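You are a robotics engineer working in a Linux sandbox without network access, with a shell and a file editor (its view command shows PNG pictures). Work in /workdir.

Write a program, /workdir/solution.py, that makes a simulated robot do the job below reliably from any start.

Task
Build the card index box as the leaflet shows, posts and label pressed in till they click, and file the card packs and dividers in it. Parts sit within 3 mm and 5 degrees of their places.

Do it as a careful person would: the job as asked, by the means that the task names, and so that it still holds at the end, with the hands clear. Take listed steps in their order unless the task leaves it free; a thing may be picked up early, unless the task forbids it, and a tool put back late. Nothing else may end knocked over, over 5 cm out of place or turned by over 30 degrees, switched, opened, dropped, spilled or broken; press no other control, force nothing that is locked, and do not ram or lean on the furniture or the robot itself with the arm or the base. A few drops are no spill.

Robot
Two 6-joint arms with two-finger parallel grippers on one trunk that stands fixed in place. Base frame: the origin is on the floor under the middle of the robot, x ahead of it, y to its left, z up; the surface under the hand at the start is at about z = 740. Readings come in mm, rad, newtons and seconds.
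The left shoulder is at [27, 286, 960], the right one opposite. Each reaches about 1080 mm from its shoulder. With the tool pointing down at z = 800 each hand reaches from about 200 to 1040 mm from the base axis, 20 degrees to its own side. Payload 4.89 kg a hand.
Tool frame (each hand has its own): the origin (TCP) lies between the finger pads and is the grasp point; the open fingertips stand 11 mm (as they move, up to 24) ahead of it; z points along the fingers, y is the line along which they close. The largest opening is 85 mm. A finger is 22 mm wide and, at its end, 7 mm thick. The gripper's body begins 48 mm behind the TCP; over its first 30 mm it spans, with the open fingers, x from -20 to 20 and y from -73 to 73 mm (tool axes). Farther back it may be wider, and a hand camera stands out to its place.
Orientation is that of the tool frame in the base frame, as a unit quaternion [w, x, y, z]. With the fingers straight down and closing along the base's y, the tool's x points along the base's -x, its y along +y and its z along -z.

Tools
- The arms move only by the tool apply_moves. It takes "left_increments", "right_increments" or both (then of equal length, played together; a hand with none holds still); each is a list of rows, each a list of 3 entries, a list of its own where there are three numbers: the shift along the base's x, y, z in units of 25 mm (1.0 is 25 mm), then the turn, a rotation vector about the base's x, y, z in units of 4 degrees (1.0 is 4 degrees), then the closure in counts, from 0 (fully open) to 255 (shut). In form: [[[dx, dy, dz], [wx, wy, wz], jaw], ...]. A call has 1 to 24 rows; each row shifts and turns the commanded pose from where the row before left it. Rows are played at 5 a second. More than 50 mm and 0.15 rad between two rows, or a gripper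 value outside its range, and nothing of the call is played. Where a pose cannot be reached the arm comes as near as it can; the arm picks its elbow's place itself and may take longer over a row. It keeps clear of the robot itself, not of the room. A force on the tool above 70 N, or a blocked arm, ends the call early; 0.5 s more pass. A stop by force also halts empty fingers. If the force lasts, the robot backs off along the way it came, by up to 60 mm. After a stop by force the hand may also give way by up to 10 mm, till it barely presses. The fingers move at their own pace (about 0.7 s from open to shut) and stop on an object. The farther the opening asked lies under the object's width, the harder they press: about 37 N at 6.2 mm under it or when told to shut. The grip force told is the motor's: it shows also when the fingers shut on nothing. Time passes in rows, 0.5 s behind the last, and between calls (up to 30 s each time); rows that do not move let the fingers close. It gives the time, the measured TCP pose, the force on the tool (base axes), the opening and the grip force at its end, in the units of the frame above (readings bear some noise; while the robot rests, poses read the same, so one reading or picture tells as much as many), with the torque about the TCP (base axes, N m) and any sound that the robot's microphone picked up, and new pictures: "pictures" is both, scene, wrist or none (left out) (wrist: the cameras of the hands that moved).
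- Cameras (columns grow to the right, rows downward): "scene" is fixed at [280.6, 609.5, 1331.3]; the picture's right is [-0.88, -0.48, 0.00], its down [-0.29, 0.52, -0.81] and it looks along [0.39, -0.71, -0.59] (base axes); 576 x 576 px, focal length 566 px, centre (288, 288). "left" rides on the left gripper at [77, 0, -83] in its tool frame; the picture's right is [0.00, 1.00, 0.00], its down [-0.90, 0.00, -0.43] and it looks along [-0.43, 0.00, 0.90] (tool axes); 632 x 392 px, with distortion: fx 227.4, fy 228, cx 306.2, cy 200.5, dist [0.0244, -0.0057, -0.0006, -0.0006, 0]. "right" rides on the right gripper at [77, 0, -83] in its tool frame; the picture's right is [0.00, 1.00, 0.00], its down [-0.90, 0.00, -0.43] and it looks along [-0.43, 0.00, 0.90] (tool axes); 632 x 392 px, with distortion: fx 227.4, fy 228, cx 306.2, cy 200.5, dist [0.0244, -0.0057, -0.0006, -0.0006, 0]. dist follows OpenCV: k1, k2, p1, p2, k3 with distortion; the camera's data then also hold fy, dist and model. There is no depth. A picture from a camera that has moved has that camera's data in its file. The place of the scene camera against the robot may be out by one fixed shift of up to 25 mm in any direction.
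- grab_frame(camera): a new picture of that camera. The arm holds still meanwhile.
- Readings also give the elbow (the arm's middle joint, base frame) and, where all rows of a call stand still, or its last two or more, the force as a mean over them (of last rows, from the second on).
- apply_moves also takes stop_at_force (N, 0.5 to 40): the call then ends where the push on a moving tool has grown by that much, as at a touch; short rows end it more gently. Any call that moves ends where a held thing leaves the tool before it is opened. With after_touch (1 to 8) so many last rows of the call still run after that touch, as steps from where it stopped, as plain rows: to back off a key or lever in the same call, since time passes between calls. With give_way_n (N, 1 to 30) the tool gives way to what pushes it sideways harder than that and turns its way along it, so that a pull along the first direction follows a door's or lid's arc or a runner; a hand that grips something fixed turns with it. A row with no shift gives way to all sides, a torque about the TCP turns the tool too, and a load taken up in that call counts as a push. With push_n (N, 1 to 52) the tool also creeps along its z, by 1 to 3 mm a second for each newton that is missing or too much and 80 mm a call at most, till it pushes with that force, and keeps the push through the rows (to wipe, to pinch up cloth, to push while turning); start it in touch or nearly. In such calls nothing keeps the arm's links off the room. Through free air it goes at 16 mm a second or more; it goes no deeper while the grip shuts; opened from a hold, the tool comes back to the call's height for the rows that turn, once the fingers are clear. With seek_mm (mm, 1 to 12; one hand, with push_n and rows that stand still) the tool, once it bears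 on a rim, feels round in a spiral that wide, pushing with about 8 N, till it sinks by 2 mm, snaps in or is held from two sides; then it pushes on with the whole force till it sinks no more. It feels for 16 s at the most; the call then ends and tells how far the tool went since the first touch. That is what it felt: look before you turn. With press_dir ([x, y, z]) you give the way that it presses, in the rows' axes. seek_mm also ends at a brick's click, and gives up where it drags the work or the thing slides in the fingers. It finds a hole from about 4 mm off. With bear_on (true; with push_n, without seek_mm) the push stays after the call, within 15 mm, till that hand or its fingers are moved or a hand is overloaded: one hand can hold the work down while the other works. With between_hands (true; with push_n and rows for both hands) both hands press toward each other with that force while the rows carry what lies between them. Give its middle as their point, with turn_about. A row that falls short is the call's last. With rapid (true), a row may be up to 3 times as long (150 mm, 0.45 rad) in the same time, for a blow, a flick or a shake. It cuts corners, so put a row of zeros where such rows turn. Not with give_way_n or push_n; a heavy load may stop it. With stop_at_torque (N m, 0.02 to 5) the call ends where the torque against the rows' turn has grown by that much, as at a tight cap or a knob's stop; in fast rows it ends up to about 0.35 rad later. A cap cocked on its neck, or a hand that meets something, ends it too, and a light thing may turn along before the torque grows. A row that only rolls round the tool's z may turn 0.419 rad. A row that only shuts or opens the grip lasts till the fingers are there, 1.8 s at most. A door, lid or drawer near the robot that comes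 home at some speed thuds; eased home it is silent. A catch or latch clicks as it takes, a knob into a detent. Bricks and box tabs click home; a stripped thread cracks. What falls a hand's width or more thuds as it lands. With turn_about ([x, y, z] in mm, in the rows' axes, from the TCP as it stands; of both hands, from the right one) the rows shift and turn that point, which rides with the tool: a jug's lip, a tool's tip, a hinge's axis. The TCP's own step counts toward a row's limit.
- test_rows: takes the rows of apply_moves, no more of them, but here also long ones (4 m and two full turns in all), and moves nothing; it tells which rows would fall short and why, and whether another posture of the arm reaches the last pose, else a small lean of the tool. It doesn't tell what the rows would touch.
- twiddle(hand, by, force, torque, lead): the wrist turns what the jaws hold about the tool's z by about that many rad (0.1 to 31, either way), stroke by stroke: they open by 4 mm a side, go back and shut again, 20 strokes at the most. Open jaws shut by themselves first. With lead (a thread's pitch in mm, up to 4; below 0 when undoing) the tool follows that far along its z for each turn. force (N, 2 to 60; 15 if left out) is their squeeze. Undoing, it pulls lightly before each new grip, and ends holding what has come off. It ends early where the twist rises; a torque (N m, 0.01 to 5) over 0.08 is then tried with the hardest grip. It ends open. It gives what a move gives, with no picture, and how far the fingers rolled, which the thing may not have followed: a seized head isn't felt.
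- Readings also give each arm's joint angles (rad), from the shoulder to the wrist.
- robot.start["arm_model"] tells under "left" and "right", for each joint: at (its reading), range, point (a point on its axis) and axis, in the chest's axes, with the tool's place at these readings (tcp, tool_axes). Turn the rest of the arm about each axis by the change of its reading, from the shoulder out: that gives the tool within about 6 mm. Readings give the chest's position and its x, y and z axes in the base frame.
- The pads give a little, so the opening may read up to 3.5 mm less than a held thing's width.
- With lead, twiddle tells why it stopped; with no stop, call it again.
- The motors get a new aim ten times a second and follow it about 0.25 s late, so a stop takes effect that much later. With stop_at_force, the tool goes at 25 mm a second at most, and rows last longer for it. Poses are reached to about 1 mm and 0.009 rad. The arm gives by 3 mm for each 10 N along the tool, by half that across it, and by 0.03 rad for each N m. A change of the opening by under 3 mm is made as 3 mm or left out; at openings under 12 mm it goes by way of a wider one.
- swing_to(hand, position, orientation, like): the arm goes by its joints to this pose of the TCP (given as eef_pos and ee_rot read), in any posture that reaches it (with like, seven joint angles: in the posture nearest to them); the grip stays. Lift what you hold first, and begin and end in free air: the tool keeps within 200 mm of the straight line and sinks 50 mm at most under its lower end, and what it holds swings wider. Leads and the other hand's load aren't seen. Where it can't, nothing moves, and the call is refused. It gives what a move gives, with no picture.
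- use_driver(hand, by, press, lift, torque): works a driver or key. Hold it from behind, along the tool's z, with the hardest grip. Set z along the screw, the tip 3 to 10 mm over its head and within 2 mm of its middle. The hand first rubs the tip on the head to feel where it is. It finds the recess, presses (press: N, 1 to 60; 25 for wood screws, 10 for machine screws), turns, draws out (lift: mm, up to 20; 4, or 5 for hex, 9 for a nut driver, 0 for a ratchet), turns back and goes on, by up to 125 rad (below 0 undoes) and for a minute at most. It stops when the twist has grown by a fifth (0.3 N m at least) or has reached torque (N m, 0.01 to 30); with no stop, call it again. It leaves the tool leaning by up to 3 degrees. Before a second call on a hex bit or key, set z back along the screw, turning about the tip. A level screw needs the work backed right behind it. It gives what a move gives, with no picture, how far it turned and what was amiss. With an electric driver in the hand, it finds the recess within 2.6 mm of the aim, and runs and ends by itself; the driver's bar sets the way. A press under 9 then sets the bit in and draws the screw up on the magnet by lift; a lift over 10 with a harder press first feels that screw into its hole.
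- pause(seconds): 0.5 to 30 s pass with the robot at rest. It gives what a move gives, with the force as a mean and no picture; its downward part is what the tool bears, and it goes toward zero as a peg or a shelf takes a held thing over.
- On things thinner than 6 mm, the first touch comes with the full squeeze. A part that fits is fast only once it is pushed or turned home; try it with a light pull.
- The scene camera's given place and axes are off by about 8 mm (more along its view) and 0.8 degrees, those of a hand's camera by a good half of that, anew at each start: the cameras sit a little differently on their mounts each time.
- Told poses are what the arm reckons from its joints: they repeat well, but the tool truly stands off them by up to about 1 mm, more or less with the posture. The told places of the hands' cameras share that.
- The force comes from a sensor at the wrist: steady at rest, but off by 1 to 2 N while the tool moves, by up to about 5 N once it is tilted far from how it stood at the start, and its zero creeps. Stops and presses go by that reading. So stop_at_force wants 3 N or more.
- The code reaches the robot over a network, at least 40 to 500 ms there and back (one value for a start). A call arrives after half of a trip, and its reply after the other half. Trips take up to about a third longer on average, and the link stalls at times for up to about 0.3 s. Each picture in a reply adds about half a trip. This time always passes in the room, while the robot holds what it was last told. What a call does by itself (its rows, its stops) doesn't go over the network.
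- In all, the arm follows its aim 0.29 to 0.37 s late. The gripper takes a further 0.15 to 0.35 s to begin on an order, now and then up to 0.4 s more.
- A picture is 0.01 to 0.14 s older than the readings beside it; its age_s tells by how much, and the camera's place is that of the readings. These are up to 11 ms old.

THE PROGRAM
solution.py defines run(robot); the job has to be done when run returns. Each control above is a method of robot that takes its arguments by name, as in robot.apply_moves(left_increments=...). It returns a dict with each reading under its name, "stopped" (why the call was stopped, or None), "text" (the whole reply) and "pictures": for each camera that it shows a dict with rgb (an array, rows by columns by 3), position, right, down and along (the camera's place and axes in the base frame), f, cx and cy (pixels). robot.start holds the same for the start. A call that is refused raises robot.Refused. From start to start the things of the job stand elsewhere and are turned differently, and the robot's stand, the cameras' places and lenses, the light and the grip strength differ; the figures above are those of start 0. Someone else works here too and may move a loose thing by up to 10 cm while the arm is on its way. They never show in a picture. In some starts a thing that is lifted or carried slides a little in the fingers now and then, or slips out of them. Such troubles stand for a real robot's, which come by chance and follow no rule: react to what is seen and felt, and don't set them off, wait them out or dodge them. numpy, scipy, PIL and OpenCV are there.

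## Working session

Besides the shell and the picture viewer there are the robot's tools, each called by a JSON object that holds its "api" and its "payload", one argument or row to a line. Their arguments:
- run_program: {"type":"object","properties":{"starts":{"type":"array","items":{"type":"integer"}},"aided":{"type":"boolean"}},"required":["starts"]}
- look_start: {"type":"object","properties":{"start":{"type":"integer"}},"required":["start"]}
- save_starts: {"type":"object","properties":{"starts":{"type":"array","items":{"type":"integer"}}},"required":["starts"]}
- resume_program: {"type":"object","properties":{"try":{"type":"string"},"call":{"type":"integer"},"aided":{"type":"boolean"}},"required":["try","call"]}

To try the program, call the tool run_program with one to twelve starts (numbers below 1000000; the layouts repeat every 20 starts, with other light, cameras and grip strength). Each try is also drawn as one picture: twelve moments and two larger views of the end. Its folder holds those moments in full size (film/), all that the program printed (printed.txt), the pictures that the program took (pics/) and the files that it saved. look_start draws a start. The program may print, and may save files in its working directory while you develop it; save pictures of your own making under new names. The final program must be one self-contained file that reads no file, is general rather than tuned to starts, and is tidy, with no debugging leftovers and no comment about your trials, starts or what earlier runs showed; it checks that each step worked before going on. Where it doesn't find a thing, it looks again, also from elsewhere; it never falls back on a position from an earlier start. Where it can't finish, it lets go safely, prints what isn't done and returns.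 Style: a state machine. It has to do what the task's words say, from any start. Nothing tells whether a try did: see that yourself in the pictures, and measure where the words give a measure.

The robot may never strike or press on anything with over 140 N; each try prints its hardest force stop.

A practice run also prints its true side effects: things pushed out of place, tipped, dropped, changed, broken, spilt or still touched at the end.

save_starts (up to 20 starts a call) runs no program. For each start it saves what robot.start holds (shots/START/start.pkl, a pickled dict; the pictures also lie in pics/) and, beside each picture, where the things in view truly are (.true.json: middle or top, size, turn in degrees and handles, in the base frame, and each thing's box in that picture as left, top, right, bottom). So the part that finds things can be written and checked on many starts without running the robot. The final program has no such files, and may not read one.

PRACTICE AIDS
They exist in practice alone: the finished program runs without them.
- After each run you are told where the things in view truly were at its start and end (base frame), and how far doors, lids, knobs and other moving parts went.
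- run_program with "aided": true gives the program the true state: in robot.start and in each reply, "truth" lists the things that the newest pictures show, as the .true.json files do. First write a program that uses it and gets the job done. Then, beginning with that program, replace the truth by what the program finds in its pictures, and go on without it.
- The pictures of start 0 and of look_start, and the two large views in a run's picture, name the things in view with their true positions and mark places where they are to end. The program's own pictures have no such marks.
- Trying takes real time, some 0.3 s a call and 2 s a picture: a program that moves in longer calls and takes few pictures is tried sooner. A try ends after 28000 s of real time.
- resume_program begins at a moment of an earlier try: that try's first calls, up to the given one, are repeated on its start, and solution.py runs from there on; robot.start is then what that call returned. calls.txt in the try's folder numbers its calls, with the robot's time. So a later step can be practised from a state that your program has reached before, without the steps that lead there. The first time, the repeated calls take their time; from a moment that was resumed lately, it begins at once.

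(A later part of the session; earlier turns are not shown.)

```bash
cd /workdir; cat src/g_locating.py src/h_planning.py
```

```text
# --------------------------------------------------------------------------
# Locating a part that has fallen, however it lies
# --------------------------------------------------------------------------

DIRECTIONS = 12  # into which the edges in a picture are sorted
HEIGHTS = TABLE + np.arange(0, 150, 2.0)  # at which an edge of a fallen part may be
FAR = 1000.0
EVEN = 0.6  # speaks neither for nor against a part: where the picture is burnt out, or on a label's card
SIGHTS = ((0, 0), (22, 0), (10, 24), (10, -24))  # tilts of the camera, ahead and aside, in degrees
AROUND_A_FALL = ((0, 0), (-120, 0), (100, 0), (0, 160), (0, -160), (-220, 120), (-220, -120))
FLIPS = (np.eye(4), turn(x=math.pi), turn(y=math.pi), turn(z=math.pi))


class Clues:
    """What a picture shows of a lost part: its colour, and edges that no known thing explains."""

    def __init__(self, view, part):
        self.view = view
        rgb = cv2.GaussianBlur(view.rgb, (0, 0), 0.8)
        chromas, brightness = chroma(rgb) - view.white, rgb.mean(2)
        pale = (np.linalg.norm(chromas, axis=2) < 0.3) & (brightness > 0.55 * np.median(brightness))
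        painted = pale if part.kind is PANEL else has_paint(chromas, part.paint)
        unsure = (rgb.max(2) > 240) | (pale & maximum_filter(painted, 31) & (part.kind is LABEL))
        self.painted = np.maximum(painted, EVEN * unsure)
        rows, columns = np.mgrid[:rgb.shape[0]:2, :rgb.shape[1]:2] + 0.5
        ends = view.eye + FAR * view.rays(np.c_[columns.ravel(), rows.ravel()])
        self.depth = FAR * view.sight(ends).reshape(rows.shape)

        down, right = np.gradient(rgb, axis=(0, 1)) / (brightness[..., None] + 25)
        doubled = ((right + 1j * down) ** 2).mean(2)
        strength = np.abs(doubled) / (np.abs(doubled) + (1.5 * FAINTEST_EDGE) ** 2)
        angles = np.arange(DIRECTIONS) * math.pi / DIRECTIONS
        self.edges = np.array([strength * np.cos(np.angle(doubled) / 2 - angle) ** 24 for angle in angles])
        known = Edges(view, [body for body in view.bodies if body.known], 0)
        explained = np.zeros(self.edges.shape, bool)
        explained[(self.direction(known.normals), *self.cells(view.project(known.points)[0]))] = True
        self.edges *= ~maximum_filter(explained, (3, 5, 5), mode="wrap")

    @staticmethod
    def direction(normals):
        return np.rint(np.arctan2(normals[..., 1], normals[..., 0]) * DIRECTIONS / math.pi).astype(int) % DIRECTIONS

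    def cells(self, pixels):
        return tuple(np.clip(np.rint(pixels[..., 1 - axis]).astype(int), 0, self.painted.shape[axis] - 1)
                     for axis in (0, 1))

    def in_sight(self, points):
        pixels, inside = self.view.project(points)
        rows, columns = self.cells(pixels)
        free = np.linalg.norm(points - self.view.eye, axis=-1) < self.depth[rows // 2, columns // 2] + 3
        return pixels, inside & free

    def edge_score(self, starts, ends):
        """For lines in the room: their length in pixels that lies on edges, less that which does not."""
        shares = (np.arange(6)[:, None] + 0.5) / 6
        pixels, seen = self.in_sight(starts[..., None, :] + (ends - starts)[..., None, :] * shares)
        along = pixels[..., -1:, :] - pixels[..., :1, :]
        found = self.edges[(self.direction(along[..., ::-1] * [-1, 1]), *self.cells(pixels))]
        return ((found - 0.25) * seen * np.linalg.norm(along, axis=-1)).sum(-1) / 5

    def paint_score(self, points):
        pixels, seen = self.in_sight(points)
        return ((self.painted[self.cells(pixels)] - EVEN) * seen).mean(-1)

    def segments(self):
        """The longest straight, unexplained edges that have the part's colour on one side."""
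        pictures = (16 * np.sqrt(self.view.rgb.mean(2)), cv2.GaussianBlur(self.painted * 100.0, (0, 0), 1.0))
        found = (cv2.createLineSegmentDetector().detect(picture.astype(np.uint8))[0] for picture in pictures)
        results = []
        for a, b in (line.reshape(2, 2) for lines in found if lines is not None for line in lines):
            pixels, normal = np.linspace(a, b, 12), unit((b - a)[::-1] * [-1, 1])
            painted = max(self.painted[self.cells(pixels + side * normal)].mean() for side in (-2, 2))
            fresh = self.edges[(self.direction(normal), *self.cells(pixels))].mean()
            if length(b - a) > 12 and painted > 0.5 and fresh > 0.3:
                results.append((length(b - a) * fresh, np.array([a, b], float)))
        return [ends for _, ends in sorted(results, key=lambda result: -result[0])[:20]]


def lines_in_room(clues, longest):
    """Gives each segment of each picture the heights at which the other pictures show it, too."""
    results = []
    for own in clues:
        for segment in own.segments():
            first, second = (own.view.eye + np.outer((HEIGHTS - own.view.eye[2]) / min(ray[2], -0.1), ray)
                             for ray in own.view.rays(segment))
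            i, j = np.nonzero(np.linalg.norm(first[:, None] - second, axis=2) < longest + 3)
            if len(i):
                scores = sum(other.edge_score(first[i], second[j]) for other in clues if other is not own)
                results.append((scores.max(), first[i[scores.argmax()]], second[j[scores.argmax()]]))
    return [(a, b) for _, a, b in sorted(results, key=lambda result: -result[0])[:24]]


def boxes_along(a, b, size):
    """The frames of all boxes of this size that have a corner at a, and an edge that runs through b."""
    along = unit(b - a)
    across = unit(np.cross(along, [0.36, 0.48, 0.8]))
    rolls = Rotation.from_rotvec(np.outer(np.arange(0, 360, 4) * DEG, along)).as_matrix()
    frames = rolls @ np.c_[along, across, np.cross(along, across)]
    for axis in np.flatnonzero(size > length(b - a) - 4):
        for side in (-1, 1):
            poses = np.tile(np.eye(4), (len(frames), 1, 1))
            poses[:, :3, :3] = np.roll(frames, axis, axis=2)
            poses[:, :3, 3] = a + poses[:, :3, :3] @ (np.roll([1, 1, side], axis) * size / 2)
            yield from poses


def box_scores(clues, poses, size):
    """How well boxes of this size, with their middles at these poses, agree with the pictures."""
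    def placed(points):
        return np.einsum("nij,mj->nmi", poses[:, :3, :3], points) + poses[:, None, :3, 3]

    faces = np.array([np.roll([0, a, b], axis) for axis in range(3) for a in (-1, 1) for b in (-1, 1)])
    starts, ends = (placed((faces + end * (faces == 0)) * size / 2) for end in (-1, 1))
    inner = placed((qmc.Sobol(3, seed=0).random(16) - 0.5) * size * 0.8)
    scores = 0.0
    for each in clues:
        eye = np.einsum("nij,ni->nj", poses[:, :3, :3], each.view.eye - poses[:, :3, 3])
        fronts = (eye[:, None] * faces > size / 2).sum(2)
        edges = each.edge_score(starts, ends)
        scores += (edges * (fronts == 1) + 0.3 * np.maximum(edges, 0) * (fronts == 2)).sum(1)
        scores += size.sum() * each.paint_score(inner)
    return scores


def is_possible(part, kit):
    """Whether the part, as it is thought to lie, leaves the table and the other parts their room."""
    points = transform(part.pose, part.shape.inner)
    shares = [np.mean(other.shape.distance(transform(inverse(other.pose), points)) < 3) for other in kit.others(part)]
    return max(shares, default=0) < 0.5 and points[:, 2].min() > TABLE - 2


def refinements(views, part, pose):
    """Fits the part, starting from a box at this pose: each way round, and also lying level."""
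    middle = shift(*part.shape.middle)
    for flip in FLIPS[:{DIVIDER: 4, LABEL: 2}.get(part.kind, 1)]:
        part.local = pose @ flip @ inverse(middle)
        edges = fit(views, [part], part, ANYHOW, centre=middle)
        axis = np.abs(part.pose[2, :3]).argmax()
        tilt = np.cross(part.pose[2, :3], np.eye(3)[axis] * np.sign(part.pose[2, axis]))
        if axis == 2 or length(tilt) > 3.5 * DEG:
            yield edges, 1.0
        if length(tilt) < 14 * DEG:
            part.local = part.pose @ middle @ turn(*-tilt) @ inverse(middle)
            sigma = np.r_[ANYHOW[:3], np.where(np.arange(3) == axis, ANYHOW[3], 1e-4)]
            yield fit(views, [part], part, sigma, centre=middle), 1.1


def likely_boxes(clues, size):
    """The poses, a little apart from each other, at which a box of this size agrees best with the pictures."""
    poses = np.array([pose for line in lines_in_room(clues, size.max()) for a, b in (line, line[::-1])
                      for pose in boxes_along(a, b, size)]).reshape(-1, 4, 4)
    scores = box_scores(clues, poses, size)
    for _ in range(min(14, len(poses))):
        pose = poses[scores.argmax()]
        scores[np.linalg.norm(poses[:, :3, 3] - pose[:3, 3], axis=1) < 4] = -np.inf
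        yield pose


def locate_in(views, kit, part):
    """Searches some pictures for a part in any pose, and tells whether it was found."""
    part.parent, part.local = None, None
    clues, size, middle = [Clues(view, part) for view in views], part.shape.core, shift(*part.shape.middle)
    usual = [holder.pose @ place @ turn(x=lean * DEG) for lean in range(-12, 13, 3)
             for holder, place in ((part.rack, part.slot), (kit.base, part.seat))] + [part.last_seen]
    results = [(0.0, None)]
    for pose in (*likely_boxes(clues, size), *(pose @ middle for pose in usual)):
        for edges, likelihood in refinements(views, part, pose):
            paint = np.mean([each.paint_score(transform(part.pose, part.shape.inner)) for each in clues])
            if edges > 0.55 and paint > -0.05 and is_possible(part, kit):
                found, expected = count_edges(views, [part])
                score = box_scores(clues, (part.pose @ middle)[None], size)[0]
                results.append((likelihood * (score + (2 * found - expected) * part.shape.spacing), part.local))
    part.local = max(results, key=lambda result: result[0])[1]
    return part.known


def line_contrast(views, part, height):
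    """How strongly the part's faces are lined at this height."""
    contrasts = [0.0]
    for view in views:
        side = np.sign(transform(inverse(part.pose), view.eye)[1])
        z, x = np.meshgrid(height + np.arange(-2.5, 2.6), np.linspace(-0.42, 0.42, 48) * part.shape.size[0])
        points = transform(part.pose, np.c_[x.ravel(), np.full(x.size, side * part.shape.size[1] / 2), z.ravel()])
        pixels, inside = view.project(points)
        seen = (inside & ~view.hidden(points, part, own=False)).reshape(8, -1).all(1)
        strips = np.log(np.maximum(view.colours(pixels[None]).mean(2), 0) + 8).reshape(8, 6, -1).mean(1)
        contrasts += np.abs(np.diff(strips[seen], 2)).mean(1).tolist()
    return np.median(contrasts)


def is_upside_down(views, part):
    """Whether a part whose ends look alike has its top where its foot is thought to be."""
    height, line, up = part.shape.size[2], part.shape.line, part.pose[:3, 2]
    if abs(up[2]) > 0.7:
        return up[2] < 0
    if line:
        return line_contrast(views, part, height - line) > line_contrast(views, part, line)
    if abs(up @ part.last_seen[:3, 2]) > 0.7:
        return up @ part.last_seen[:3, 2] < 0
    return up[:2] @ (transform(part.pose, part.shape.middle) - part.last_seen[:3, 3])[:2] < 0


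def set_right_way_round(views, part):
    """Of the poses in which the part looks alike, takes the one that is most likely its own."""
    middle = shift(*part.shape.middle)
    if part.kind not in (DIVIDER, LABEL) and is_upside_down(views, part):
        part.local = part.pose @ middle @ turn(x=math.pi) @ inverse(middle)
    if not part.is_handed and np.trace((inverse(part.last_seen) @ part.pose)[:2, :2]) < 0:
        part.local = part.pose @ turn(z=math.pi)


def sits_at(part, pose, height):
    """Whether a part stands the right way round at this pose, and less than this much above it."""
    off = inverse(pose) @ part.pose
    along = off[0, 0] if part.is_handed else abs(off[0, 0])
    return (part.kind is POST or along > 0.99) and off[2, 2] > 0.99 and length(off[:2, 3]) < 2.5 and off[2, 3] < height


def survey(hand, place):
    """Pictures of a place on the table from several sides, to which the racks and the base are fitted."""
    kit, views = hand.kit, []
    point = np.r_[min(place[0], kit.back - 40), place[1], TABLE + 20]
    hand.set_opening(WIDEST)
    for ahead, aside in SIGHTS:
        target = hand.facing(point, 290, turn(aside * DEG, -ahead * DEG) @ turn(y=CLEAR_SIGHT) @ DOWN)
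        hand.travel(target, 0 if views else TRAVEL_HEIGHT)
        views.append(hand.look())
    for holder in kit.holders:
        if not track(views[1], kit, holder):
            search_view(views[1], kit, holder)
    return views


def look_for(hand, part):
    """Searches for a part round where it was last seen, and tells whether it was found."""
    for place in part.last_seen[:2, 3] + AROUND_A_FALL:
        for _ in range(2):
            views = survey(hand, place)
            if not locate_in(views, hand.kit, part):
                break
            middle = transform(part.pose, part.shape.middle)[:2]
            if length(middle - place) < 80:
                set_right_way_round(views, part)
                return True
            place = middle
    return False


# --------------------------------------------------------------------------
# Planning how to take a fallen part, and how to pass it to the other hand
# --------------------------------------------------------------------------

STEEPEST = 50 * DEG  # tilt of a tool that reaches for a fallen part
LEAFLET_BEHIND, LEAFLET_LEAN = 172.0, 25 * DEG  # it stands this far behind the middle of the racks
DRAG_GAP = 16.0  # between the fingertips that slide a part
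MEETING = (440.0, 0.0, 900.0)  # over bare table, where the hands pass a part on


@dataclass
class Grip:
    """A way to hold a part."""
    tool: np.ndarray  # in the part's frame
    width: float
    opening: float
    depth: float  # how far the fingertips reach past the part's near side
    cost: float = 0.0
    fit_for_use: bool = False  # the part can be put in as it is held


def hand_boxes(width, opening):
    """The room that a hand needs to come along its z with this opening, and to shut on this width."""
    tip, half = fingertip_reach(width), opening / 2
    boxes = [((-22, -half / 2 - 54, -300), (22, half / 2 + 54, tip - 62)),
             ((-48, -48, -300), (48, 48, -85)), ((40, -28, -300), (105, 28, -65))]
    for side in (-1, 1):
        for x, out, back, front in ((12, 8, 15, 0), (12, 15, 40, 15), (20, 33, 62, 36)):
            low, high = sorted((side * (width / 2 + 0.5), side * (half + out)))
            boxes.append(((-x, low, tip - back), (x, high, tip - front)))
    return np.array(boxes, float)


def clearance(tools, boxes, obstacles):
    """For each tool pose, how far its boxes stay from the obstacles, which are (pose, box)."""
    centres, halves = boxes.mean(1), (boxes[:, 1] - boxes[:, 0]) / 2
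    result = np.full(len(tools), np.inf)
    for pose, (low, high) in obstacles:
        axes = pose[:3, :3].T @ tools[:, :3, :3]
        middle = np.einsum("nij,ni->nj", tools[:, :3, :3], transform(pose, (low + high) / 2) - tools[:, :3, 3])
        crossed = np.cross(np.eye(3)[:, None], axes[:, None]).reshape(-1, 9, 3) + 1e-6
        lines = unit(np.concatenate([np.broadcast_to(np.eye(3), axes.shape), axes, crossed], 1))
        apart = np.abs(lines @ (middle[:, None] - centres).transpose(0, 2, 1)) - np.abs(lines) @ halves.T
        apart -= (np.abs(lines @ axes.transpose(0, 2, 1)) @ (high - low) / 2)[..., None]
        result = np.minimum(result, apart.max(1).min(1))
    return result


def floors(kit):
    """The table, the racks and the base, a little lower than they are: fingertips may touch them."""
    table = np.eye(4), np.array([(0, -FAR, 0), (2 * FAR, FAR, TABLE - 1.5)])
    return [table] + [(shift(z=-1.5) @ holder.pose, holder.shape.boxes[0]) for holder in kit.holders]


def things(kit, part):
    """The leaflet and the other parts."""
    leaflet = shift(kit.back, 0, TABLE) @ turn(y=LEAFLET_LEAN), np.array([(0, -300, 0), (50, 300, 310)])
    return [leaflet] + [(other.pose, box) for other in kit.others(part) for box in other.shape.boxes]


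def grips_across(part, axis, opening):
    """Ways to hold a part with the fingers closing along one of its axes."""
    size, closing = part.shape.core, np.eye(3)[axis]
    for way in (sign * np.eye(3)[other] for other in range(3) if other != axis for sign in (-1, 1)):
        aside = np.cross(closing, way)
        span, extent = abs(size @ aside) / 2, abs(size @ way)
        offsets = np.linspace(-1, 1, 2 * int(span / 7) + 1) * max(span - 7, 0)
        for offset, depth, tilt, roll in product(offsets, (1, 4, 9, 15), (0, 20, -20, 40, -40), (0, math.pi)):
            tool = shift(*part.shape.middle + aside * offset + way * (depth - extent / 2))
            tool[:3, :3] = np.c_[aside, closing, way]
            tool = tool @ turn(y=tilt * DEG) @ turn(z=roll) @ shift(z=-fingertip_reach(size[axis]))
            pinch = min(depth, extent) * min(span, 11)
            cost = 1.0 + 2 / math.sqrt(pinch) + abs(offset) / 150 + (tilt / 80) ** 2 + 0.5 * (depth > extent + 3)
            yield Grip(tool, size[axis], opening, depth, cost + 1.0 * (part.kind is DIVIDER and axis != 1))


def ways_to_hold(part):
    """Lists of grips, each with one width and opening."""
    for axis, play in product(np.flatnonzero(part.shape.core < WIDEST - 4), (12, 6)):
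        width = part.shape.core[axis]
        grips = list(grips_across(part, axis, min(width + play, WIDEST)))
        if axis == 1:
            grips += [Grip(tool, width, width + play, part.kind.depth, fit_for_use=True) for tool in part.grips()]
        yield grips


def meeting(giver, taker, part, grip):
    """Where the giver shows a part to the taker: the giver's pose, and the taker's in the part's frame.

    If the giver's grip is fit for use, the taker only looks at the part's face."""
    width, middle = part.shape.size[1], shift(*part.shape.middle)
    takers = part.grips()
    if grip.fit_for_use:
        takers = [middle @ turn(x=side * 90 * DEG) @ turn(z=roll) @ DOWN for side in (1, -1) for roll in (0, math.pi)]
    else:
        held = [(grip.tool, box) for box in hand_boxes(grip.width, grip.opening)]
        gaps = clearance(np.array(takers), hand_boxes(width, width + 14), held)
        takers = [tool for tool, gap in zip(takers, gaps) if gap > 3 and -0.8 < tool[:3, 2] @ grip.tool[:3, 2] < 0.4]
    options, seat = [], giver.kit.base.pose @ part.seat
    for tool, yaw in product(takers, np.arange(-45, 46, 15) * DEG):
        up, across = unit(-tool[:3, 2] - grip.tool[:3, 2]), unit(tool[:3, 2] - grip.tool[:3, 2]) * giver.sign
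        pose = shift(*MEETING) @ turn(z=yaw)
        pose[:3, :3] = pose[:3, :3] @ [np.cross(across, up), across, up]
        pose = pose @ inverse(middle)
        last = (giver, seat @ grip.tool) if grip.fit_for_use else (taker, seat @ tool)
        stations = ((giver, pose @ grip.tool), (taker, pose @ tool), last)
        if all(hand.reaches(at) for hand, at in stations):
            strain = sum(max(abs(hand.roll(at)), 135 * DEG) for hand, at in stations)
            options.append((strain + 0.3 * abs(yaw), pose @ grip.tool, tool))
    return min(options, key=lambda option: option[0])[1:] if options else None


def plan_grip(hand, taker, part, failed):
    """The best grip at a part as it lies, not much like those that have failed; None if there is none."""
    ranked = []
    for grips in ways_to_hold(part):
        grips = [grip for grip in grips if (part.pose @ grip.tool)[2, 2] < -math.cos(STEEPEST)]
        if not grips:
            continue
        tools, boxes = part.pose @ np.array([grip.tool for grip in grips]), hand_boxes(grips[0].width, grips[0].opening)
        own = clearance(tools, boxes, [(part.pose, box) for box in part.shape.boxes])
        below, beside = clearance(tools, boxes, floors(hand.kit)), clearance(tools, boxes, things(hand.kit, part))
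        costs = 1.5 * (1 + tools[:, 2, 2]) + np.maximum(3 - below, 0) / 10 + np.maximum(1 - beside / 6, 0) ** 2
        costs += 3 / (grips[0].opening - grips[0].width)
        for tool in failed:
            near = np.linalg.norm(tools[:, :3, 3] - tool[:3, 3], axis=1) < 12
            costs += near & (tools[:, :3, 2] @ tool[:3, 2] > 0.96)
        gaps = np.min([own, below, beside], 0)
        ranked += [(grip.cost + cost, grip) for grip, cost, gap in zip(grips, costs, gaps) if gap > 0]
    grips = [grip for _, grip in sorted(ranked, key=lambda entry: entry[0]) if hand.reaches(part.pose @ grip.tool)]
    return next((grip for grip in grips if meeting(hand, taker, part, grip)), grips[0] if grips else None)


def plan_drag(hand, part):
    """Where to press on a part, and the step by which to slide it to more room; None if there is none."""
    shape, up = part.shape, np.abs(part.pose[2, :3]).argmax()
    face = np.eye(3)[up] * np.sign(part.pose[2, up]) / 2
    spots = [np.roll([0, a, b], up) for a, b in ((0, 0), (0.25, 0), (-0.25, 0), (0, 0.25), (0, -0.25))]
    points = transform(part.pose, shape.middle + (face + spots) * shape.core) + EZ * fingertip_reach(DRAG_GAP)
    tools = [shift(*point) @ turn(z=yaw * DEG) @ DOWN for point in points for yaw in (0, 45, -45, 90, -90)]
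    holders, others, options = floors(hand.kit)[1:], things(hand.kit, part), []
    for angle in np.arange(0, 360, 15) * DEG:
        steps = np.array([shift(far * math.cos(angle), far * math.sin(angle)) for far in range(0, 161, 10)])
        below, beside = (clearance(steps @ part.pose, np.array(shape.boxes), each) for each in (holders, others))
        graze = np.minimum.accumulate(np.min([gaps - min(gaps[0], 0) for gaps in (below, beside)], 0).clip(max=0))
        gains = np.minimum(beside, 50) + np.minimum(below, 20) + 2 * graze - np.arange(len(steps))
        paths = (steps @ np.array(tools)[:, None]).reshape(-1, 4, 4)
        clear = clearance(paths, hand_boxes(DRAG_GAP, DRAG_GAP), holders + others).reshape(len(tools), -1) > 1
        for number, index in zip(*np.nonzero(np.logical_and.accumulate(clear & (graze > -9), axis=1))):
            options.append((gains[index] - gains[0] - 0.2 * number, tools[number], steps[index]))
    for gain, tool, step in sorted(options, key=lambda option: -option[0]):
        if gain > 0 and hand.reaches(tool) and hand.reaches(step @ tool):
            return tool, step
    return None
```

```bash
cd /workdir; cat dev/hook.py dev/inj.py dev/build.sh dev/flow.py dev/sub.py
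```

```text
# ======================= development hooks =======================
import pickle as _pk, time as _tm
np.set_printoptions(precision=2, suppress=True, linewidth=220)
_LOG = []; _N = [0]; _J = [None]; _T0 = _tm.process_time()
_QUIET = []; _MUTE = []; _TX = []; _CAP = 1100
def _p(*a):
    _QUIET.append(' '.join(str(x) for x in a))
def _snap(kit):
    return {b.name: (getattr(b.parent, 'name', getattr(b.parent, 'side', None)), None if b.local is None else b.local.copy()) for b in kit.bodies}
def _v(T):
    v = to_vector(T); return np.r_[v[:3], v[3:] / DEG]
_fit0 = fit
def fit(view, bodies, moved, sigma, *a, **k):
    before = moved.local
    s = _fit0(view, bodies, moved, sigma, *a, **k)
    if not _MUTE: _p('      fit', moved.name, len(bodies), 'sup %.2f' % s, _v(inverse(before) @ moved.local))
    if _LOG: _LOG[-1]['after'] = _snap(_J[0].kit)
    return s
_solve0 = solve_mount
def solve_mount(*a):
    r = _solve0(*a); _p('      mount', _v(inverse(a[1]) @ r[0]), 'z %.1f misfit %.2f' % (r[1][2, 3], r[2])); return r
_look0 = Hand.look
def _look(self, *a, **k):
    v = _look0(self, *a, **k)
    pic = {k: x for k, x in self.reply['pictures'][self.side].items() if k != 'rgb'}
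    _LOG.append(dict(hands={s: h.pose for s, h in _J[0].hands.items()}, call=_N[0], side=self.side, pic=pic, tool=v.tool, mount=self.mount, gap=v.gap, white=v.white, before=_snap(self.kit),
                     after=_snap(self.kit), truth=self.reply.get('truth'), state=getattr(_J[0], '_state', ''), last=getattr(_J[0].part, 'last_seen', None), part=getattr(_J[0].part, 'name', None)))
    _p('    look', len(_LOG) - 1)
    return v
Hand.look = _look
class _Robot:
    def __init__(s, r): s._r = r; s.start = r.start; s.Refused = r.Refused
    def __getattr__(s, n):
        f = getattr(s._r, n)
        def g(**k):
            if _N[0] >= _CAP: raise RuntimeError('development cap on calls')
            r = f(**k); _N[0] += 1
            for h in ('left', 'right'):
                if h + '_increments' in k:
                    H = _J[0].hands[h]; P = np.array(r[h + '_eef_pos'])
                    snd = {a: b for a, b in r.items() if not a.startswith(('left', 'right', 'chest')) and a not in ('text', 'stopped', 'truth', 'pictures', 'time_s')}; _TX.append((_N[0], r['text']))
                    _p('   #%d t%.0f' % (_N[0], r['time_s']), h[0], len(k[h + '_increments']), {a: b for a, b in k.items() if 'incr' not in a and a != 'pictures'} or '',
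                       P, 'e', P - H.aim[:3, 3], 'F', np.array(r[h + '_wrist_force']), 'T', np.array(r[h + '_ft_torque']), 'gap', r[h + '_finger_gap'], r[h + '_gripper_force'], (r['stopped'] or '').replace('the force on the tool changed by as much as was asked', 'touch')[:60], snd or '')
            return r
        return g
def _wrap(name):
    f = getattr(Job, name)
    def g(self):
        _p(name.upper(), getattr(self.part, 'name', ''), '@%d' % _N[0]); self._state = name; _STATES.append((_N[0], name, _save(self)))
        if _RESUME and name == 'calibrate': return _restore(self)
        r = f(self)
        if self.part is not None and self.part.known and self.base.known and name in ('align', 'press', 'check', 'release'):
            _p('  -> off seat', _v(inverse(self.base.pose @ self.part.seat) @ self.part.pose))
        if name in ('find', 'carry', 'align', 'check', 'locate', 'show') and _LOG and _LOG[-1]['truth'] and self.part.known:
            _p('  -> truth', _truth(self.part), 'base', _truth(self.base))
        return r
    setattr(Job, name, g)
def _truth(b):
    c = transform(b.pose, [0, 0, b.shape.size[2] / 2])
    T = [t for t in _LOG[-1]['truth'] if sorted(t.get('size', [])) == sorted(b.shape.size.tolist())]
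    if not T: return None
    t = min(T, key=lambda t: length(t['centre'] - c))
    return np.round(np.r_[(t['centre'] - c) @ b.pose[:3, :3], (t['yaw'] - heading(b.pose) / DEG + 90) % 180 - 90, t['tilt']], 1)
for _s in State:
    if hasattr(Job, _s.name.lower()): _wrap(_s.name.lower())
_STATES = []; _RESUME = None
def _save(j):
    return dict(kit=_snap(j.kit), back=j.kit.back, parts={p.name: (p.done, p.last_seen) for p in j.kit.parts},
        hands={s: {k: v for k, v in vars(h).items() if k not in ('robot', 'kit', 'reply')} for s, h in j.hands.items()},
        hand=getattr(j.hand, 'side', None), part=getattr(j.part, 'name', None), grip=j.grip, held=j.held, tried=list(j.tried),
        spare=j.spare and dict(vars(j.spare)), shaken=[p.name for p in j.shaken], dropped=list(_DROPPED))
_DROPPED = []
def _restore(j):
    n, name, d = [e for e in _pk.load(open('/workdir/runs/%s/states.pkl' % _RESUME[0], 'rb')) if e[0] == _RESUME[1]][0]
    names = {b.name: b for b in j.kit.bodies}; names.update(j.hands)
    for k, (p, loc) in d['kit'].items(): names[k].parent, names[k].local = names.get(p), loc
    for k, v in d['parts'].items(): names[k].done, names[k].last_seen = v
    for s, v in d['hands'].items(): vars(j.hands[s]).update(v)
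    j.kit.back, j.hand, j.part, j.grip, j.held, j.tried = d['back'], names[d['hand']], names[d['part']], d['grip'], d['held'], d['tried']
    j.spare = d['spare'] and Grip(**d['spare']); j.shaken = [names[k] for k in d['shaken']]; _DROPPED[:] = d['dropped']
    _N[0] = n
    return State[(_RESUME[2] if len(_RESUME) > 2 else name).upper()]
def run(robot):
    r = _Robot(robot)
    if _RESUME: r.start = _pk.load(open('/workdir/runs/%s/start.pkl' % _RESUME[0], 'rb'))
    _pk.dump({**r.start, 'pictures': {c: {k: v for k, v in p.items() if k != 'rgb'} for c, p in r.start['pictures'].items()}}, open('start.pkl', 'wb'))
    job = _J[0] = Job(r)
    try:
        _DEV(job) if '_DEV' in globals() else job.run()
    finally:
        _pk.dump(_STATES, open('states.pkl', 'wb')); _pk.dump(_LOG, open('log.pkl', 'wb')); open('trace.txt', 'w').write('\n'.join(_QUIET) + '\n')
        open('texts.txt', 'w').write('\n'.join('#%d\n%s' % t for t in _TX))
        print('cpu %.0f s, %d calls, %d looks' % (_tm.process_time() - _T0, _N[0], len(_LOG)))

_h0 = Job.height_over_seat
def _h(self):
    L = self.leading_point(); v = _v(inverse(self.base.pose @ self.part.seat @ L) @ self.part.pose @ L)
    line = '    at %s' % v
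    if _QUIET[-1] != line: _p(line)
    return _h0(self)
Job.height_over_seat = _h

_l0 = lean_of
def lean_of(view, d):
    r = _l0(view, d); _LOG[-1]['after'] = _snap(_J[0].kit)
    _p('    lean', d.name, '%.2f' % (r / DEG), 'sup %.2f' % support([view], [d]), _truth(d) if _LOG[-1]['truth'] else '')
    return r
_s0 = stands_in_place
def stands_in_place(view, part):
    r = _s0(view, part); _p('    present', part.name, _J[0]._state, r, '%.2f %.2f' % (support([view], [part]), view.paint_share(part)))
    return r

_loc0 = locate_in
def locate_in(views, kit, part):
    _MUTE.append(1)
    try: r = _loc0(views, kit, part)
    finally: _MUTE.clear()
    _LOG[-1]['after'] = _snap(_J[0].kit)
    _p('    located', r and (transform(part.pose, part.shape.middle), part.pose[2, :3], 'sup %.2f' % support(views, [part])))
    return r
_plan0 = plan_grip
def plan_grip(hand, taker, part, *a):
    G = _plan0(hand, taker, part, *a)
    if G is None: _p('    plan none'); return G
    T = part.pose @ G.tool; B = hand_boxes(G.width, G.opening)
    _p('    plan', 'USE' if G.fit_for_use else 'w%d' % G.width, 'o%d d%d' % (G.opening, G.depth), 'tip', np.round(transform(G.tool, [0, 0, fingertip_reach(G.width)])), 'tilt %.0f' % (math.acos(min(1, -T[2, 2])) / DEG),
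       'clr %.1f %.1f' % (clearance(T[None], B, floors(hand.kit))[0], clearance(T[None], B, things(hand.kit, part))[0]), 'at', T[:3, 3])
    return G

_fih0 = find_in_hand
def find_in_hand(views, part, hand):
    b = part.local; _MUTE.append(1)
    try: r = _fih0(views, part, hand)
    finally: _MUTE.clear()
    P = shift(z=fingertip_reach(hand.gap) - 5)
    _p('    in hand', r, 'sup %.2f' % support(views, [part]), _v(inverse(P) @ part.local @ inverse(b) @ P)); return r


# injected drops
_carry0 = Job.carry
def _carry(job):
    part, h = job.part, job.hand
    if part.name in _DROPPED or not any(w in part.name for w in DROP): return _carry0(job)
    _DROPPED.append(part.name)
    rng = np.random.default_rng(int(job.robot.start['right_eef_pos'][0] * 10) + int(job.robot.start['pictures']['left']['f'] * 100) + job.kit.parts.index(part) + 100 * SEED)
    target = job.tool_for(job.clear_height() - job.seat_pose()[2, 3])
    start = shift(z=target[2, 3] - h.aim[2, 3]) @ h.aim
    raw = rng.uniform(*SHARE); share = float(np.clip(raw, 0, 1))
    mid = start @ from_vector(to_vector(inverse(start) @ target) * share)
    mid[:3, 3] = start[:3, 3] + (target[:3, 3] - start[:3, 3]) * share
    if raw < 0:
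        h.move(shift(z=(start[2, 3] - h.aim[2, 3]) * max(0, 1 + raw / 0.3)) @ h.aim)
    elif raw > 1:
        h.move(start, mid); job.look_at_held()
        low = job.goal(part.kind.entry + 16) @ shift(y=-5.5 if part.kind is PACK else -3.5) @ inverse(part.local)
        h.move(h.aim @ from_vector(to_vector(inverse(h.aim) @ low) * min(1, (raw - 1) / 0.3)), speed=10)
    else:
        rows = h.rows_to(start, FAST) + h.rows_to(mid, FAST); h.holding = 0.0; h.set_opening(part.shape.size[1] + 14)
        rows[-1] = [*rows[-1][:2], h.jaw]; rows[-2] = [*rows[-2][:2], h.jaw]; h.play(rows)
    h.open_to(part.shape.size[1] + 14); share = raw
    _p('    dropped share %.2f' % share)
    raise Slipped
Job.carry = _carry
SHARE = (-0.1, 1.0); SEED = 0
_next0 = Job.next_step
def _next(job):
    for p in job.kit.parts:
        if any(w in p.name for w in SKIP): p.done = True
    return _next0(job)
Job.next_step = _next
SKIP = ()

_give0 = Job.give_up
def _give(job):
    _give0(job); p = job.part; p.done = True; job.visits.clear()
    inside = p.known and np.all(np.abs(transform(inverse(job.base.pose), transform(p.pose, p.shape.middle))[:2]) < 100)
    print('GAVE UP', p.name, 'inside' if inside else 'outside')
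    return State.FINISH if inside else State.NEXT_STEP
Job.give_up = _give
_str0 = Job.straighten
Job.straighten = lambda job: State.NEXT_STEP if NOSTRAIGHT else _str0(job)
_rev0 = Job.review
Job.review = lambda job: State.FINISH if NOSTRAIGHT else _rev0(job)
NOSTRAIGHT = True
#!/bin/bash
# usage: build.sh [extra.py ...] (development build) | build.sh final
cd /workdir
if [ "$1" = final ]; then cat src/[0a-y]_*.py > solution.py; else cat src/[0a-y]_*.py dev/hook.py "$@" > solution.py; fi
python3 -m py_compile solution.py && rm -rf __pycache__
import sys,glob,re
C={'CHECK':'K','CALIBRATE':'c','FINISH':'end','FEEL':'f','GAUGE':'g','SETTLE':'s','STRAIGHTEN':'u','FIND':'F','GRASP':'G','CARRY':'C','ALIGN':'A','INSERT':'I','RELEASE':'R','PRESS':'P','SEAT':'S','LOST':' !','LOCATE':'L','PICK_UP':'p','SHOW':'w','HAND_OVER':'h','DRAG':'d','LAY_DOWN':'y'}
for d in sorted(glob.glob('/workdir/runs/%s_start*'%sys.argv[1]),key=lambda d:int(d.split('start')[1])):
    out=[];cur=[];name=''
    for l in open(d+'/trace.txt'):
        if l[0]==' ' or not l.strip(): continue
        w=l.split()[:-1] if '@' in l else l.split()
        if w[0]=='NEXT_STEP':
            if cur and ''.join(cur) not in ('FGCgAISRK','FGCgAISRPK','FGCgAISsRK','c'): out.append(name+':'+''.join(cur).replace('FGCgAISRK','.'))
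            cur=[]; continue
        name=' '.join(w[1:]); cur.append(C.get(w[0],'('+w[0].lower()+')'))
    out.append(''.join(cur))
    print(d.split('_start')[1],' | '.join(out),'||',open(d+'/printed.txt').read().strip().replace('\n',' '))
def sub(f,a,b,n=1):
    f='/workdir/src/'+[x for x in __import__('os').listdir('/workdir/src') if x.startswith(f)][0]
    s=open(f).read(); assert s.count(a)==n,(f,a,s.count(a)); open(f,'w').write(s.replace(a,b))
def between(f,a,b,new):
    f='/workdir/src/'+[x for x in __import__('os').listdir('/workdir/src') if x.startswith(f)][0]
    s=open(f).read(); assert s.count(a)==1,(a,s.count(a)); i=s.index(a); j=s.index(b,i+1); open(f,'w').write(s[:i]+new+s[j:])
```

{"api": "resume_program", "payload": {
  "try": "037_start216",
  "call": 182
}}

```text
start 216: the program crashed; ended at 3273 s after 1118 calls; force stops 0; side effects: index cards pink is still touched; picture: runs/040_start216/film.png
truly, at the start (base frame, mm): index box base middle [665.0, 19.0, 748.0], turned -88.0 degrees; long box panel middle [530.0, 255.0, 775.0], turned -90.0 degrees; short box panel middle [572.0, 255.0, 775.0], turned -90.0 degrees; long box panel middle [614.0, 255.0, 775.0], turned -90.0 degrees; short box panel middle [656.0, 255.0, 775.0], turned -90.0 degrees; red divider middle [695.0, 255.0, 795.0], turned -90.0 degrees; blue divider middle [737.0, 255.0, 795.0], turned -90.0 degrees; green divider middle [779.0, 255.0, 795.0], turned -90.0 degrees; pink card pack middle [769.0, -215.0, 784.0], turned -90.0 degrees; blue card pack middle [675.0, -320.0, 778.0], turned -178.0 degrees; green card pack middle [657.0, -215.0, 784.0], turned -90.0 degrees; grooved corner post middle [595.0, -149.0, 780.0], turned -90.0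 degrees; grooved corner post middle [595.0, -193.0, 780.0], turned -90.0 degrees; grooved corner post middle [595.0, -237.0, 780.0], turned -90.0 degrees; grooved corner post middle [595.0, -281.0, 780.0], turned -90.0 degrees; brass label holder middle [537.0, -215.0, 763.0], turned -90.0 degrees
truly, at the end (base frame, mm): index box base middle [665.0, 18.0, 748.0], turned -88.0 degrees; long box panel middle [735.0, 20.0, 785.0], turned -88.0 degrees; short box panel middle [488.0, 248.0, 751.0], turned -90.0 degrees; long box panel middle [611.0, 16.0, 785.0], turned -88.0 degrees; short box panel middle [676.0, -57.0, 785.0], turned -178.0 degrees; red divider middle [693.0, 255.0, 795.0], turned -90.0 degrees; blue divider middle [661.0, 17.0, 797.0], turned -88.0 degrees; green divider middle [698.0, 19.0, 797.0], turned -88.0 degrees; pink card pack middle [628.0, 16.0, 806.0], turned -88.0 degrees; blue card pack middle [676.0, 19.0, 790.0], turned -88.0 degrees; green card pack middle [712.0, 20.0, 790.0], turned -88.0 degrees; grooved corner post middle [732.0, 95.0, 782.0], turned -88.0 degrees; grooved corner post middle [737.0, -55.0, 782.0], turned -88.0 degrees; grooved corner post middle [608.0, 91.0, 782.0], turned -88.0 degrees; grooved corner post middle [613.0, -59.0, 782.0], turned -87.0 degrees; brass label holder middle [591.0, 15.0, 765.0], turned -88.0 degrees
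Cannot go on: too many attempts at the left panel.
GAVE UP left panel outside
cpu 449 s, 1300 calls, 269 looks
Traceback (most recent call last):
  File "solution.py", line 2082, in run
    _DEV(job) if '_DEV' in globals() else job.run()
                                          ~~~~~~~^^
  File "solution.py", line 1521, in run
    state = getattr(self, state.name.lower())()
  File "solution.py", line 2044, in g
    r = f(self)
  File "solution.py", line 1735, in gauge
    self.line_up(self.goal(entry + 12) @ beside, 0.6)
    ~~~~~~~~~~~~^^^^^^^^^^^^^^^^^^^^^^^^^^^^^^^^^^^^^
  File "solution.py", line 1624, in line_up
    hand.move(shift(z=4) @ aim, aim, speed=6)
    ~~~~~~~~~^^^^^^^^^^^^^^^^^^^^^^^^^^^^^^^^
  File "solution.py", line 840, in move
    return self.play([row for target in targets for row in self.rows_to(target, speed)], **options)
           ~~~~~~~~~^^^^^^^^^^^^^^^^^^^^^^^^^^^^^^^^^^^^^^^^^^^^^^^^^^^^^^^^^^^^^^^^^^^^^^^^^^^^^^^
  File "solution.py", line 828, in play
    self.take(self.robot.apply_moves(**{f"{self.side}_increments": rows[first:first + 24]}, **options))
              ~~~~~~~~~~~~~~~~~~~~~~^^^^^^^^^^^^^^^^^^^^^^^^^^^^^^^^^^^^^^^^^^^^^^^^^^^^^^^^^^^^^^^^^^
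  File "solution.py", line 2029, in g
    if _N[0] >= _CAP: raise RuntimeError('development cap on calls')
                      ^^^^^^^^^^^^^^^^^^^^^^^^^^^^^^^^^^^^^^^^^^^^^^
RuntimeError: development cap on calls
```

```bash
cd /workdir; python3 dev/flow.py 040 | cut -c1-1500; grep -v '^   #\|^      fit\|^    look\|^    at ' runs/040_start216/trace.txt | head -230 | cut -c1-220
```

```text
CALIBRATE  @0
FIND back panel @182
    present back panel find True 0.93 0.00
GRASP back panel @184
    dropped share -0.18
LOST back panel @190
LOCATE back panel @193
    located (array([530.17, 254.99, 773.36]), array([-0.  ,  0.11,  0.99]), 'sup 0.96')
FIND back panel @201
    present back panel find True 0.91 0.00
GRASP back panel @203
CARRY back panel @207
GAUGE back panel @209
ALIGN back panel @212
  -> off seat [ 0.11 -0.11 67.62  0.27  0.28 -0.42]
INSERT back panel @214
FEEL back panel @217
SEAT back panel @219
RELEASE back panel @221
  -> off seat [0. 0. 0. 0. 0. 0.]
CHECK back panel @223
    present back panel check True 0.92 0.00
  -> off seat [0. 0. 0. 0. 0. 0.]
NEXT_STEP back panel @225
FIND front panel @225
    present front panel find True 0.92 0.17
GRASP front panel @227
    dropped share 0.28
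LOST front panel @233
LOCATE front panel @236
    located (array([612.2 , 228.03, 781.18]), array([ 0.11,  0.01, -0.99]), 'sup 0.96')
PICK_UP front panel @244
    plan USE o15 d17 tip [ 0.  0. 41.] tilt 6 clr 35.2 17.6 at [612.57 231.94 816.94]
SHOW front panel @253
    in hand True sup 0.95 [-0.04  1.82  0.08  0.26  0.27  0.57]
CARRY front panel @261
GAUGE front panel @263
ALIGN front panel @266
  -> off seat [ 0.48 -0.36 67.59  0.05  0.1  -0.03]
INSERT front panel @268
FEEL front panel @271
SEAT front panel @274
RELEASE front panel @276
  -> off seat [0. 0. 0. 0. 0. 0.]
CHECK front panel @278
    present front panel check True 0.92 0.05
  -> off seat [0. 0. 0. 0. 0. 0.]
NEXT_STEP front panel @280
FIND left panel @280
    present left panel find True 0.92 0.00
GRASP left panel @282
    dropped share 0.16
LOST left panel @288
LOCATE left panel @291
    located (array([611.52, 244.8 , 758.96]), array([-0.,  1.,  0.]), 'sup 0.98')
PICK_UP left panel @299
    plan none
DRAG left panel @299
LOST left panel @304
LOCATE left panel @307
    located (array([494.7 , 244.55, 753.51]), array([-0.03, -0.93, -0.38]), 'sup 0.98')
PICK_UP left panel @315
    plan w58 o70 d1 tip [44. -0. 29.] tilt 22 clr 0.4 91.8 at [490.34 200.6  773.36]
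LOST left panel @323
LOCATE left panel @326
    located (array([490.65, 245.38, 752.51]), array([-0.01, -0.92, -0.39]), 'sup 0.96')
PICK_UP left panel @334
    plan none
DRAG left panel @334
LOST left panel @338
LOCATE left panel @341
    located (array([487.5 , 247.23, 750.73]), array([ 0.  , -0.93,  0.36]), 'sup 0.98')
PICK_UP left panel @349
    plan none
DRAG left panel @349
LOST left panel @353
LOCATE left panel @356
    located (array([487.26, 247.24, 750.91]), array([-0.  , -0.93, -0.37]), 'sup 0.97')
PICK_UP left panel @364
    plan none
DRAG left panel @364
LOST left panel @368
LOCATE left panel @371
    located (array([487.27, 247.27, 750.56]), array([-0.  , -0.92, -0.38]), 'sup 0.98')
PICK_UP left panel @379
    plan none
DRAG left panel @379
LOST left panel @383
LOCATE left panel @386
    located (array([487.47, 247.21, 750.54]), array([ 0.  , -0.94,  0.35]), 'sup 0.98')
PICK_UP left panel @394
    plan none
DRAG left panel @394
LOST left panel @398
LOCATE left panel @401
    located (array([487.2 , 247.34, 750.6 ]), array([-0.  , -0.93, -0.37]), 'sup 0.99')
PICK_UP left panel @409
    plan none
DRAG left panel @409
LOST left panel @413
LOCATE left panel @416
    located (array([487.16, 247.24, 750.86]), array([-0.  ,  0.93,  0.37]), 'sup 0.98')
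PICK_UP left panel @424
    plan none
DRAG left panel @424
LOST left panel @428
LOCATE left panel @431
    located (array([487.24, 247.23, 750.57]), array([ 0.  , -0.93,  0.37]), 'sup 0.98')
PICK_UP left panel @439
    plan none
DRAG left panel @439
LOST left panel @443
LOCATE left panel @446
    located (array([487.17, 247.29, 750.59]), array([ 0.  , -0.93,  0.36]), 'sup 0.98')
PICK_UP left panel @454
    plan none
DRAG left panel @454
LOST left panel @458
LOCATE left panel @461
    located (array([487.32, 247.32, 750.59]), array([-0.  , -0.93, -0.36]), 'sup 0.98')
PICK_UP left panel @469
    plan none
DRAG left panel @469
LOST left panel @473
LOCATE left panel @476
    located (array([487.15, 247.33, 750.78]), array([ 0.  ,  0.94, -0.35]), 'sup 0.98')
PICK_UP left panel @484
    plan none
DRAG left panel @484
LOST left panel @488
LOCATE left panel @491
    located (array([487.03, 247.32, 750.68]), array([-0.  , -0.91, -0.41]), 'sup 0.98')
PICK_UP left panel @499
    plan none
DRAG left panel @499
GIVE_UP left panel @503
NEXT_STEP left panel @507
FIND right panel @507
    present right panel find True 0.91 0.00
GRASP right panel @509
    dropped share 0.25
LOST right panel @515
LOCATE right panel @518
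    located (array([664.  , 197.94, 758.86]), array([-0.,  1.,  0.]), 'sup 0.98')
PICK_UP right panel @526
    plan w58 o70 d1 tip [50. -0. 29.] tilt 0 clr 3.0 4.8 at [675.17 148.7  778.69]
SHOW right panel @536
    in hand True sup 0.84 [-0.87  0.14  1.11 -0.32 -0.15  0.89]
HAND_OVER right panel @544
CARRY right panel @551
GAUGE right panel @553
ALIGN right panel @556
  -> off seat [-0.1   0.1  68.19  0.19  0.01 -0.06]
INSERT right panel @558
SEAT right panel @560
RELEASE right panel @562
  -> off seat [0. 0. 0. 0. 0. 0.]
CHECK right panel @564
    present right panel check True 0.90 1.00
  -> off seat [0. 0. 0. 0. 0. 0.]
NEXT_STEP right panel @566
FIND green pack @566
    present green pack find True 0.96 0.70
GRASP green pack @568
    dropped share -0.09
LOST green pack @574
LOCATE green pack @577
    located (array([ 656.95, -215.14,  784.06]), array([ 0., -0.,  1.]), 'sup 0.96')
FIND green pack @585
    present green pack find True 0.97 0.70
GRASP green pack @587
CARRY green pack @591
GAUGE green pack @593
ALIGN green pack @597
  -> off seat [ 0.27  0.36 13.5   6.55 -0.38  0.5 ]
INSERT green pack @599
SEAT green pack @603
SETTLE green pack @604
RELEASE green pack @609
  -> off seat [0. 0. 0. 0. 0. 0.]
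CHECK green pack @611
    present green pack check True 0.96 0.69
  -> off seat [0. 0. 0. 0. 0. 0.]
NEXT_STEP green pack @613
FIND green divider @614
    present green divider find True 0.95 1.00
GRASP green divider @616
    dropped share -0.11
LOST green divider @622
LOCATE green divider @625
    located (array([756.92, 253.87, 790.75]), array([-0.02,  0.58, -0.81]), 'sup 0.79')
PICK_UP green divider @633
    plan none
DRAG green divider @633
LOST green divider @638
LOCATE green divider @641
    located (array([753.21, 254.26, 796.32]), array([-0.03,  0.58, -0.82]), 'sup 0.74')
    located (array([755.86, 254.4 , 791.77]), array([0.03, 0.58, 0.81]), 'sup 0.73')
PICK_UP green divider @657
    plan USE o14 d14 tip [42.  0. 84.] tilt 36 clr 63.3 6.0 at [715.39 215.2  848.37]
SHOW green divider @666
    in hand True sup 0.95 [-1.6   1.6   4.3   0.38  1.25  0.04]
CARRY green divider @674
GAUGE green divider @676
ALIGN green divider @681
  -> off seat [-3.29 -0.45 21.65 -0.12  5.26  0.29]
INSERT green divider @683
SEAT green divider @685
RELEASE green divider @689
  -> off seat [0. 0. 0. 0. 0. 0.]
CHECK green divider @691
    lean green divider 3.75 sup 0.86 
  -> off seat [0. 0. 0. 0. 0. 0.]
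NEXT_STEP green divider @693
FIND blue pack @694
    present blue pack find False 0.47 0.25
LOCATE blue pack @696
    located (array([ 675.17, -320.  ,  777.73]), array([-0.,  0.,  1.]), 'sup 0.96')
    located (array([ 675.21, -319.97,  777.79]), array([-0., -0., -1.]), 'sup 0.98')
PICK_UP blue pack @712
    plan USE o34 d12 tip [ 0.  0. 64.] tilt 0 clr 51.3 62.1 at [ 675.21 -319.97  827.72]
    dropped share 0.29
LOST blue pack @724
LOCATE blue pack @727
    located (array([ 671.06, -242.99,  791.88]), array([-0., -0.,  1.]), 'sup 0.97')
PICK_UP blue pack @735
    plan USE o34 d12 tip [ 0.  0. 64.] tilt 0 clr 65.4 49.6 at [ 671.06 -242.99  841.81]
CARRY blue pack @746
GAUGE blue pack @748
ALIGN blue pack @751
```

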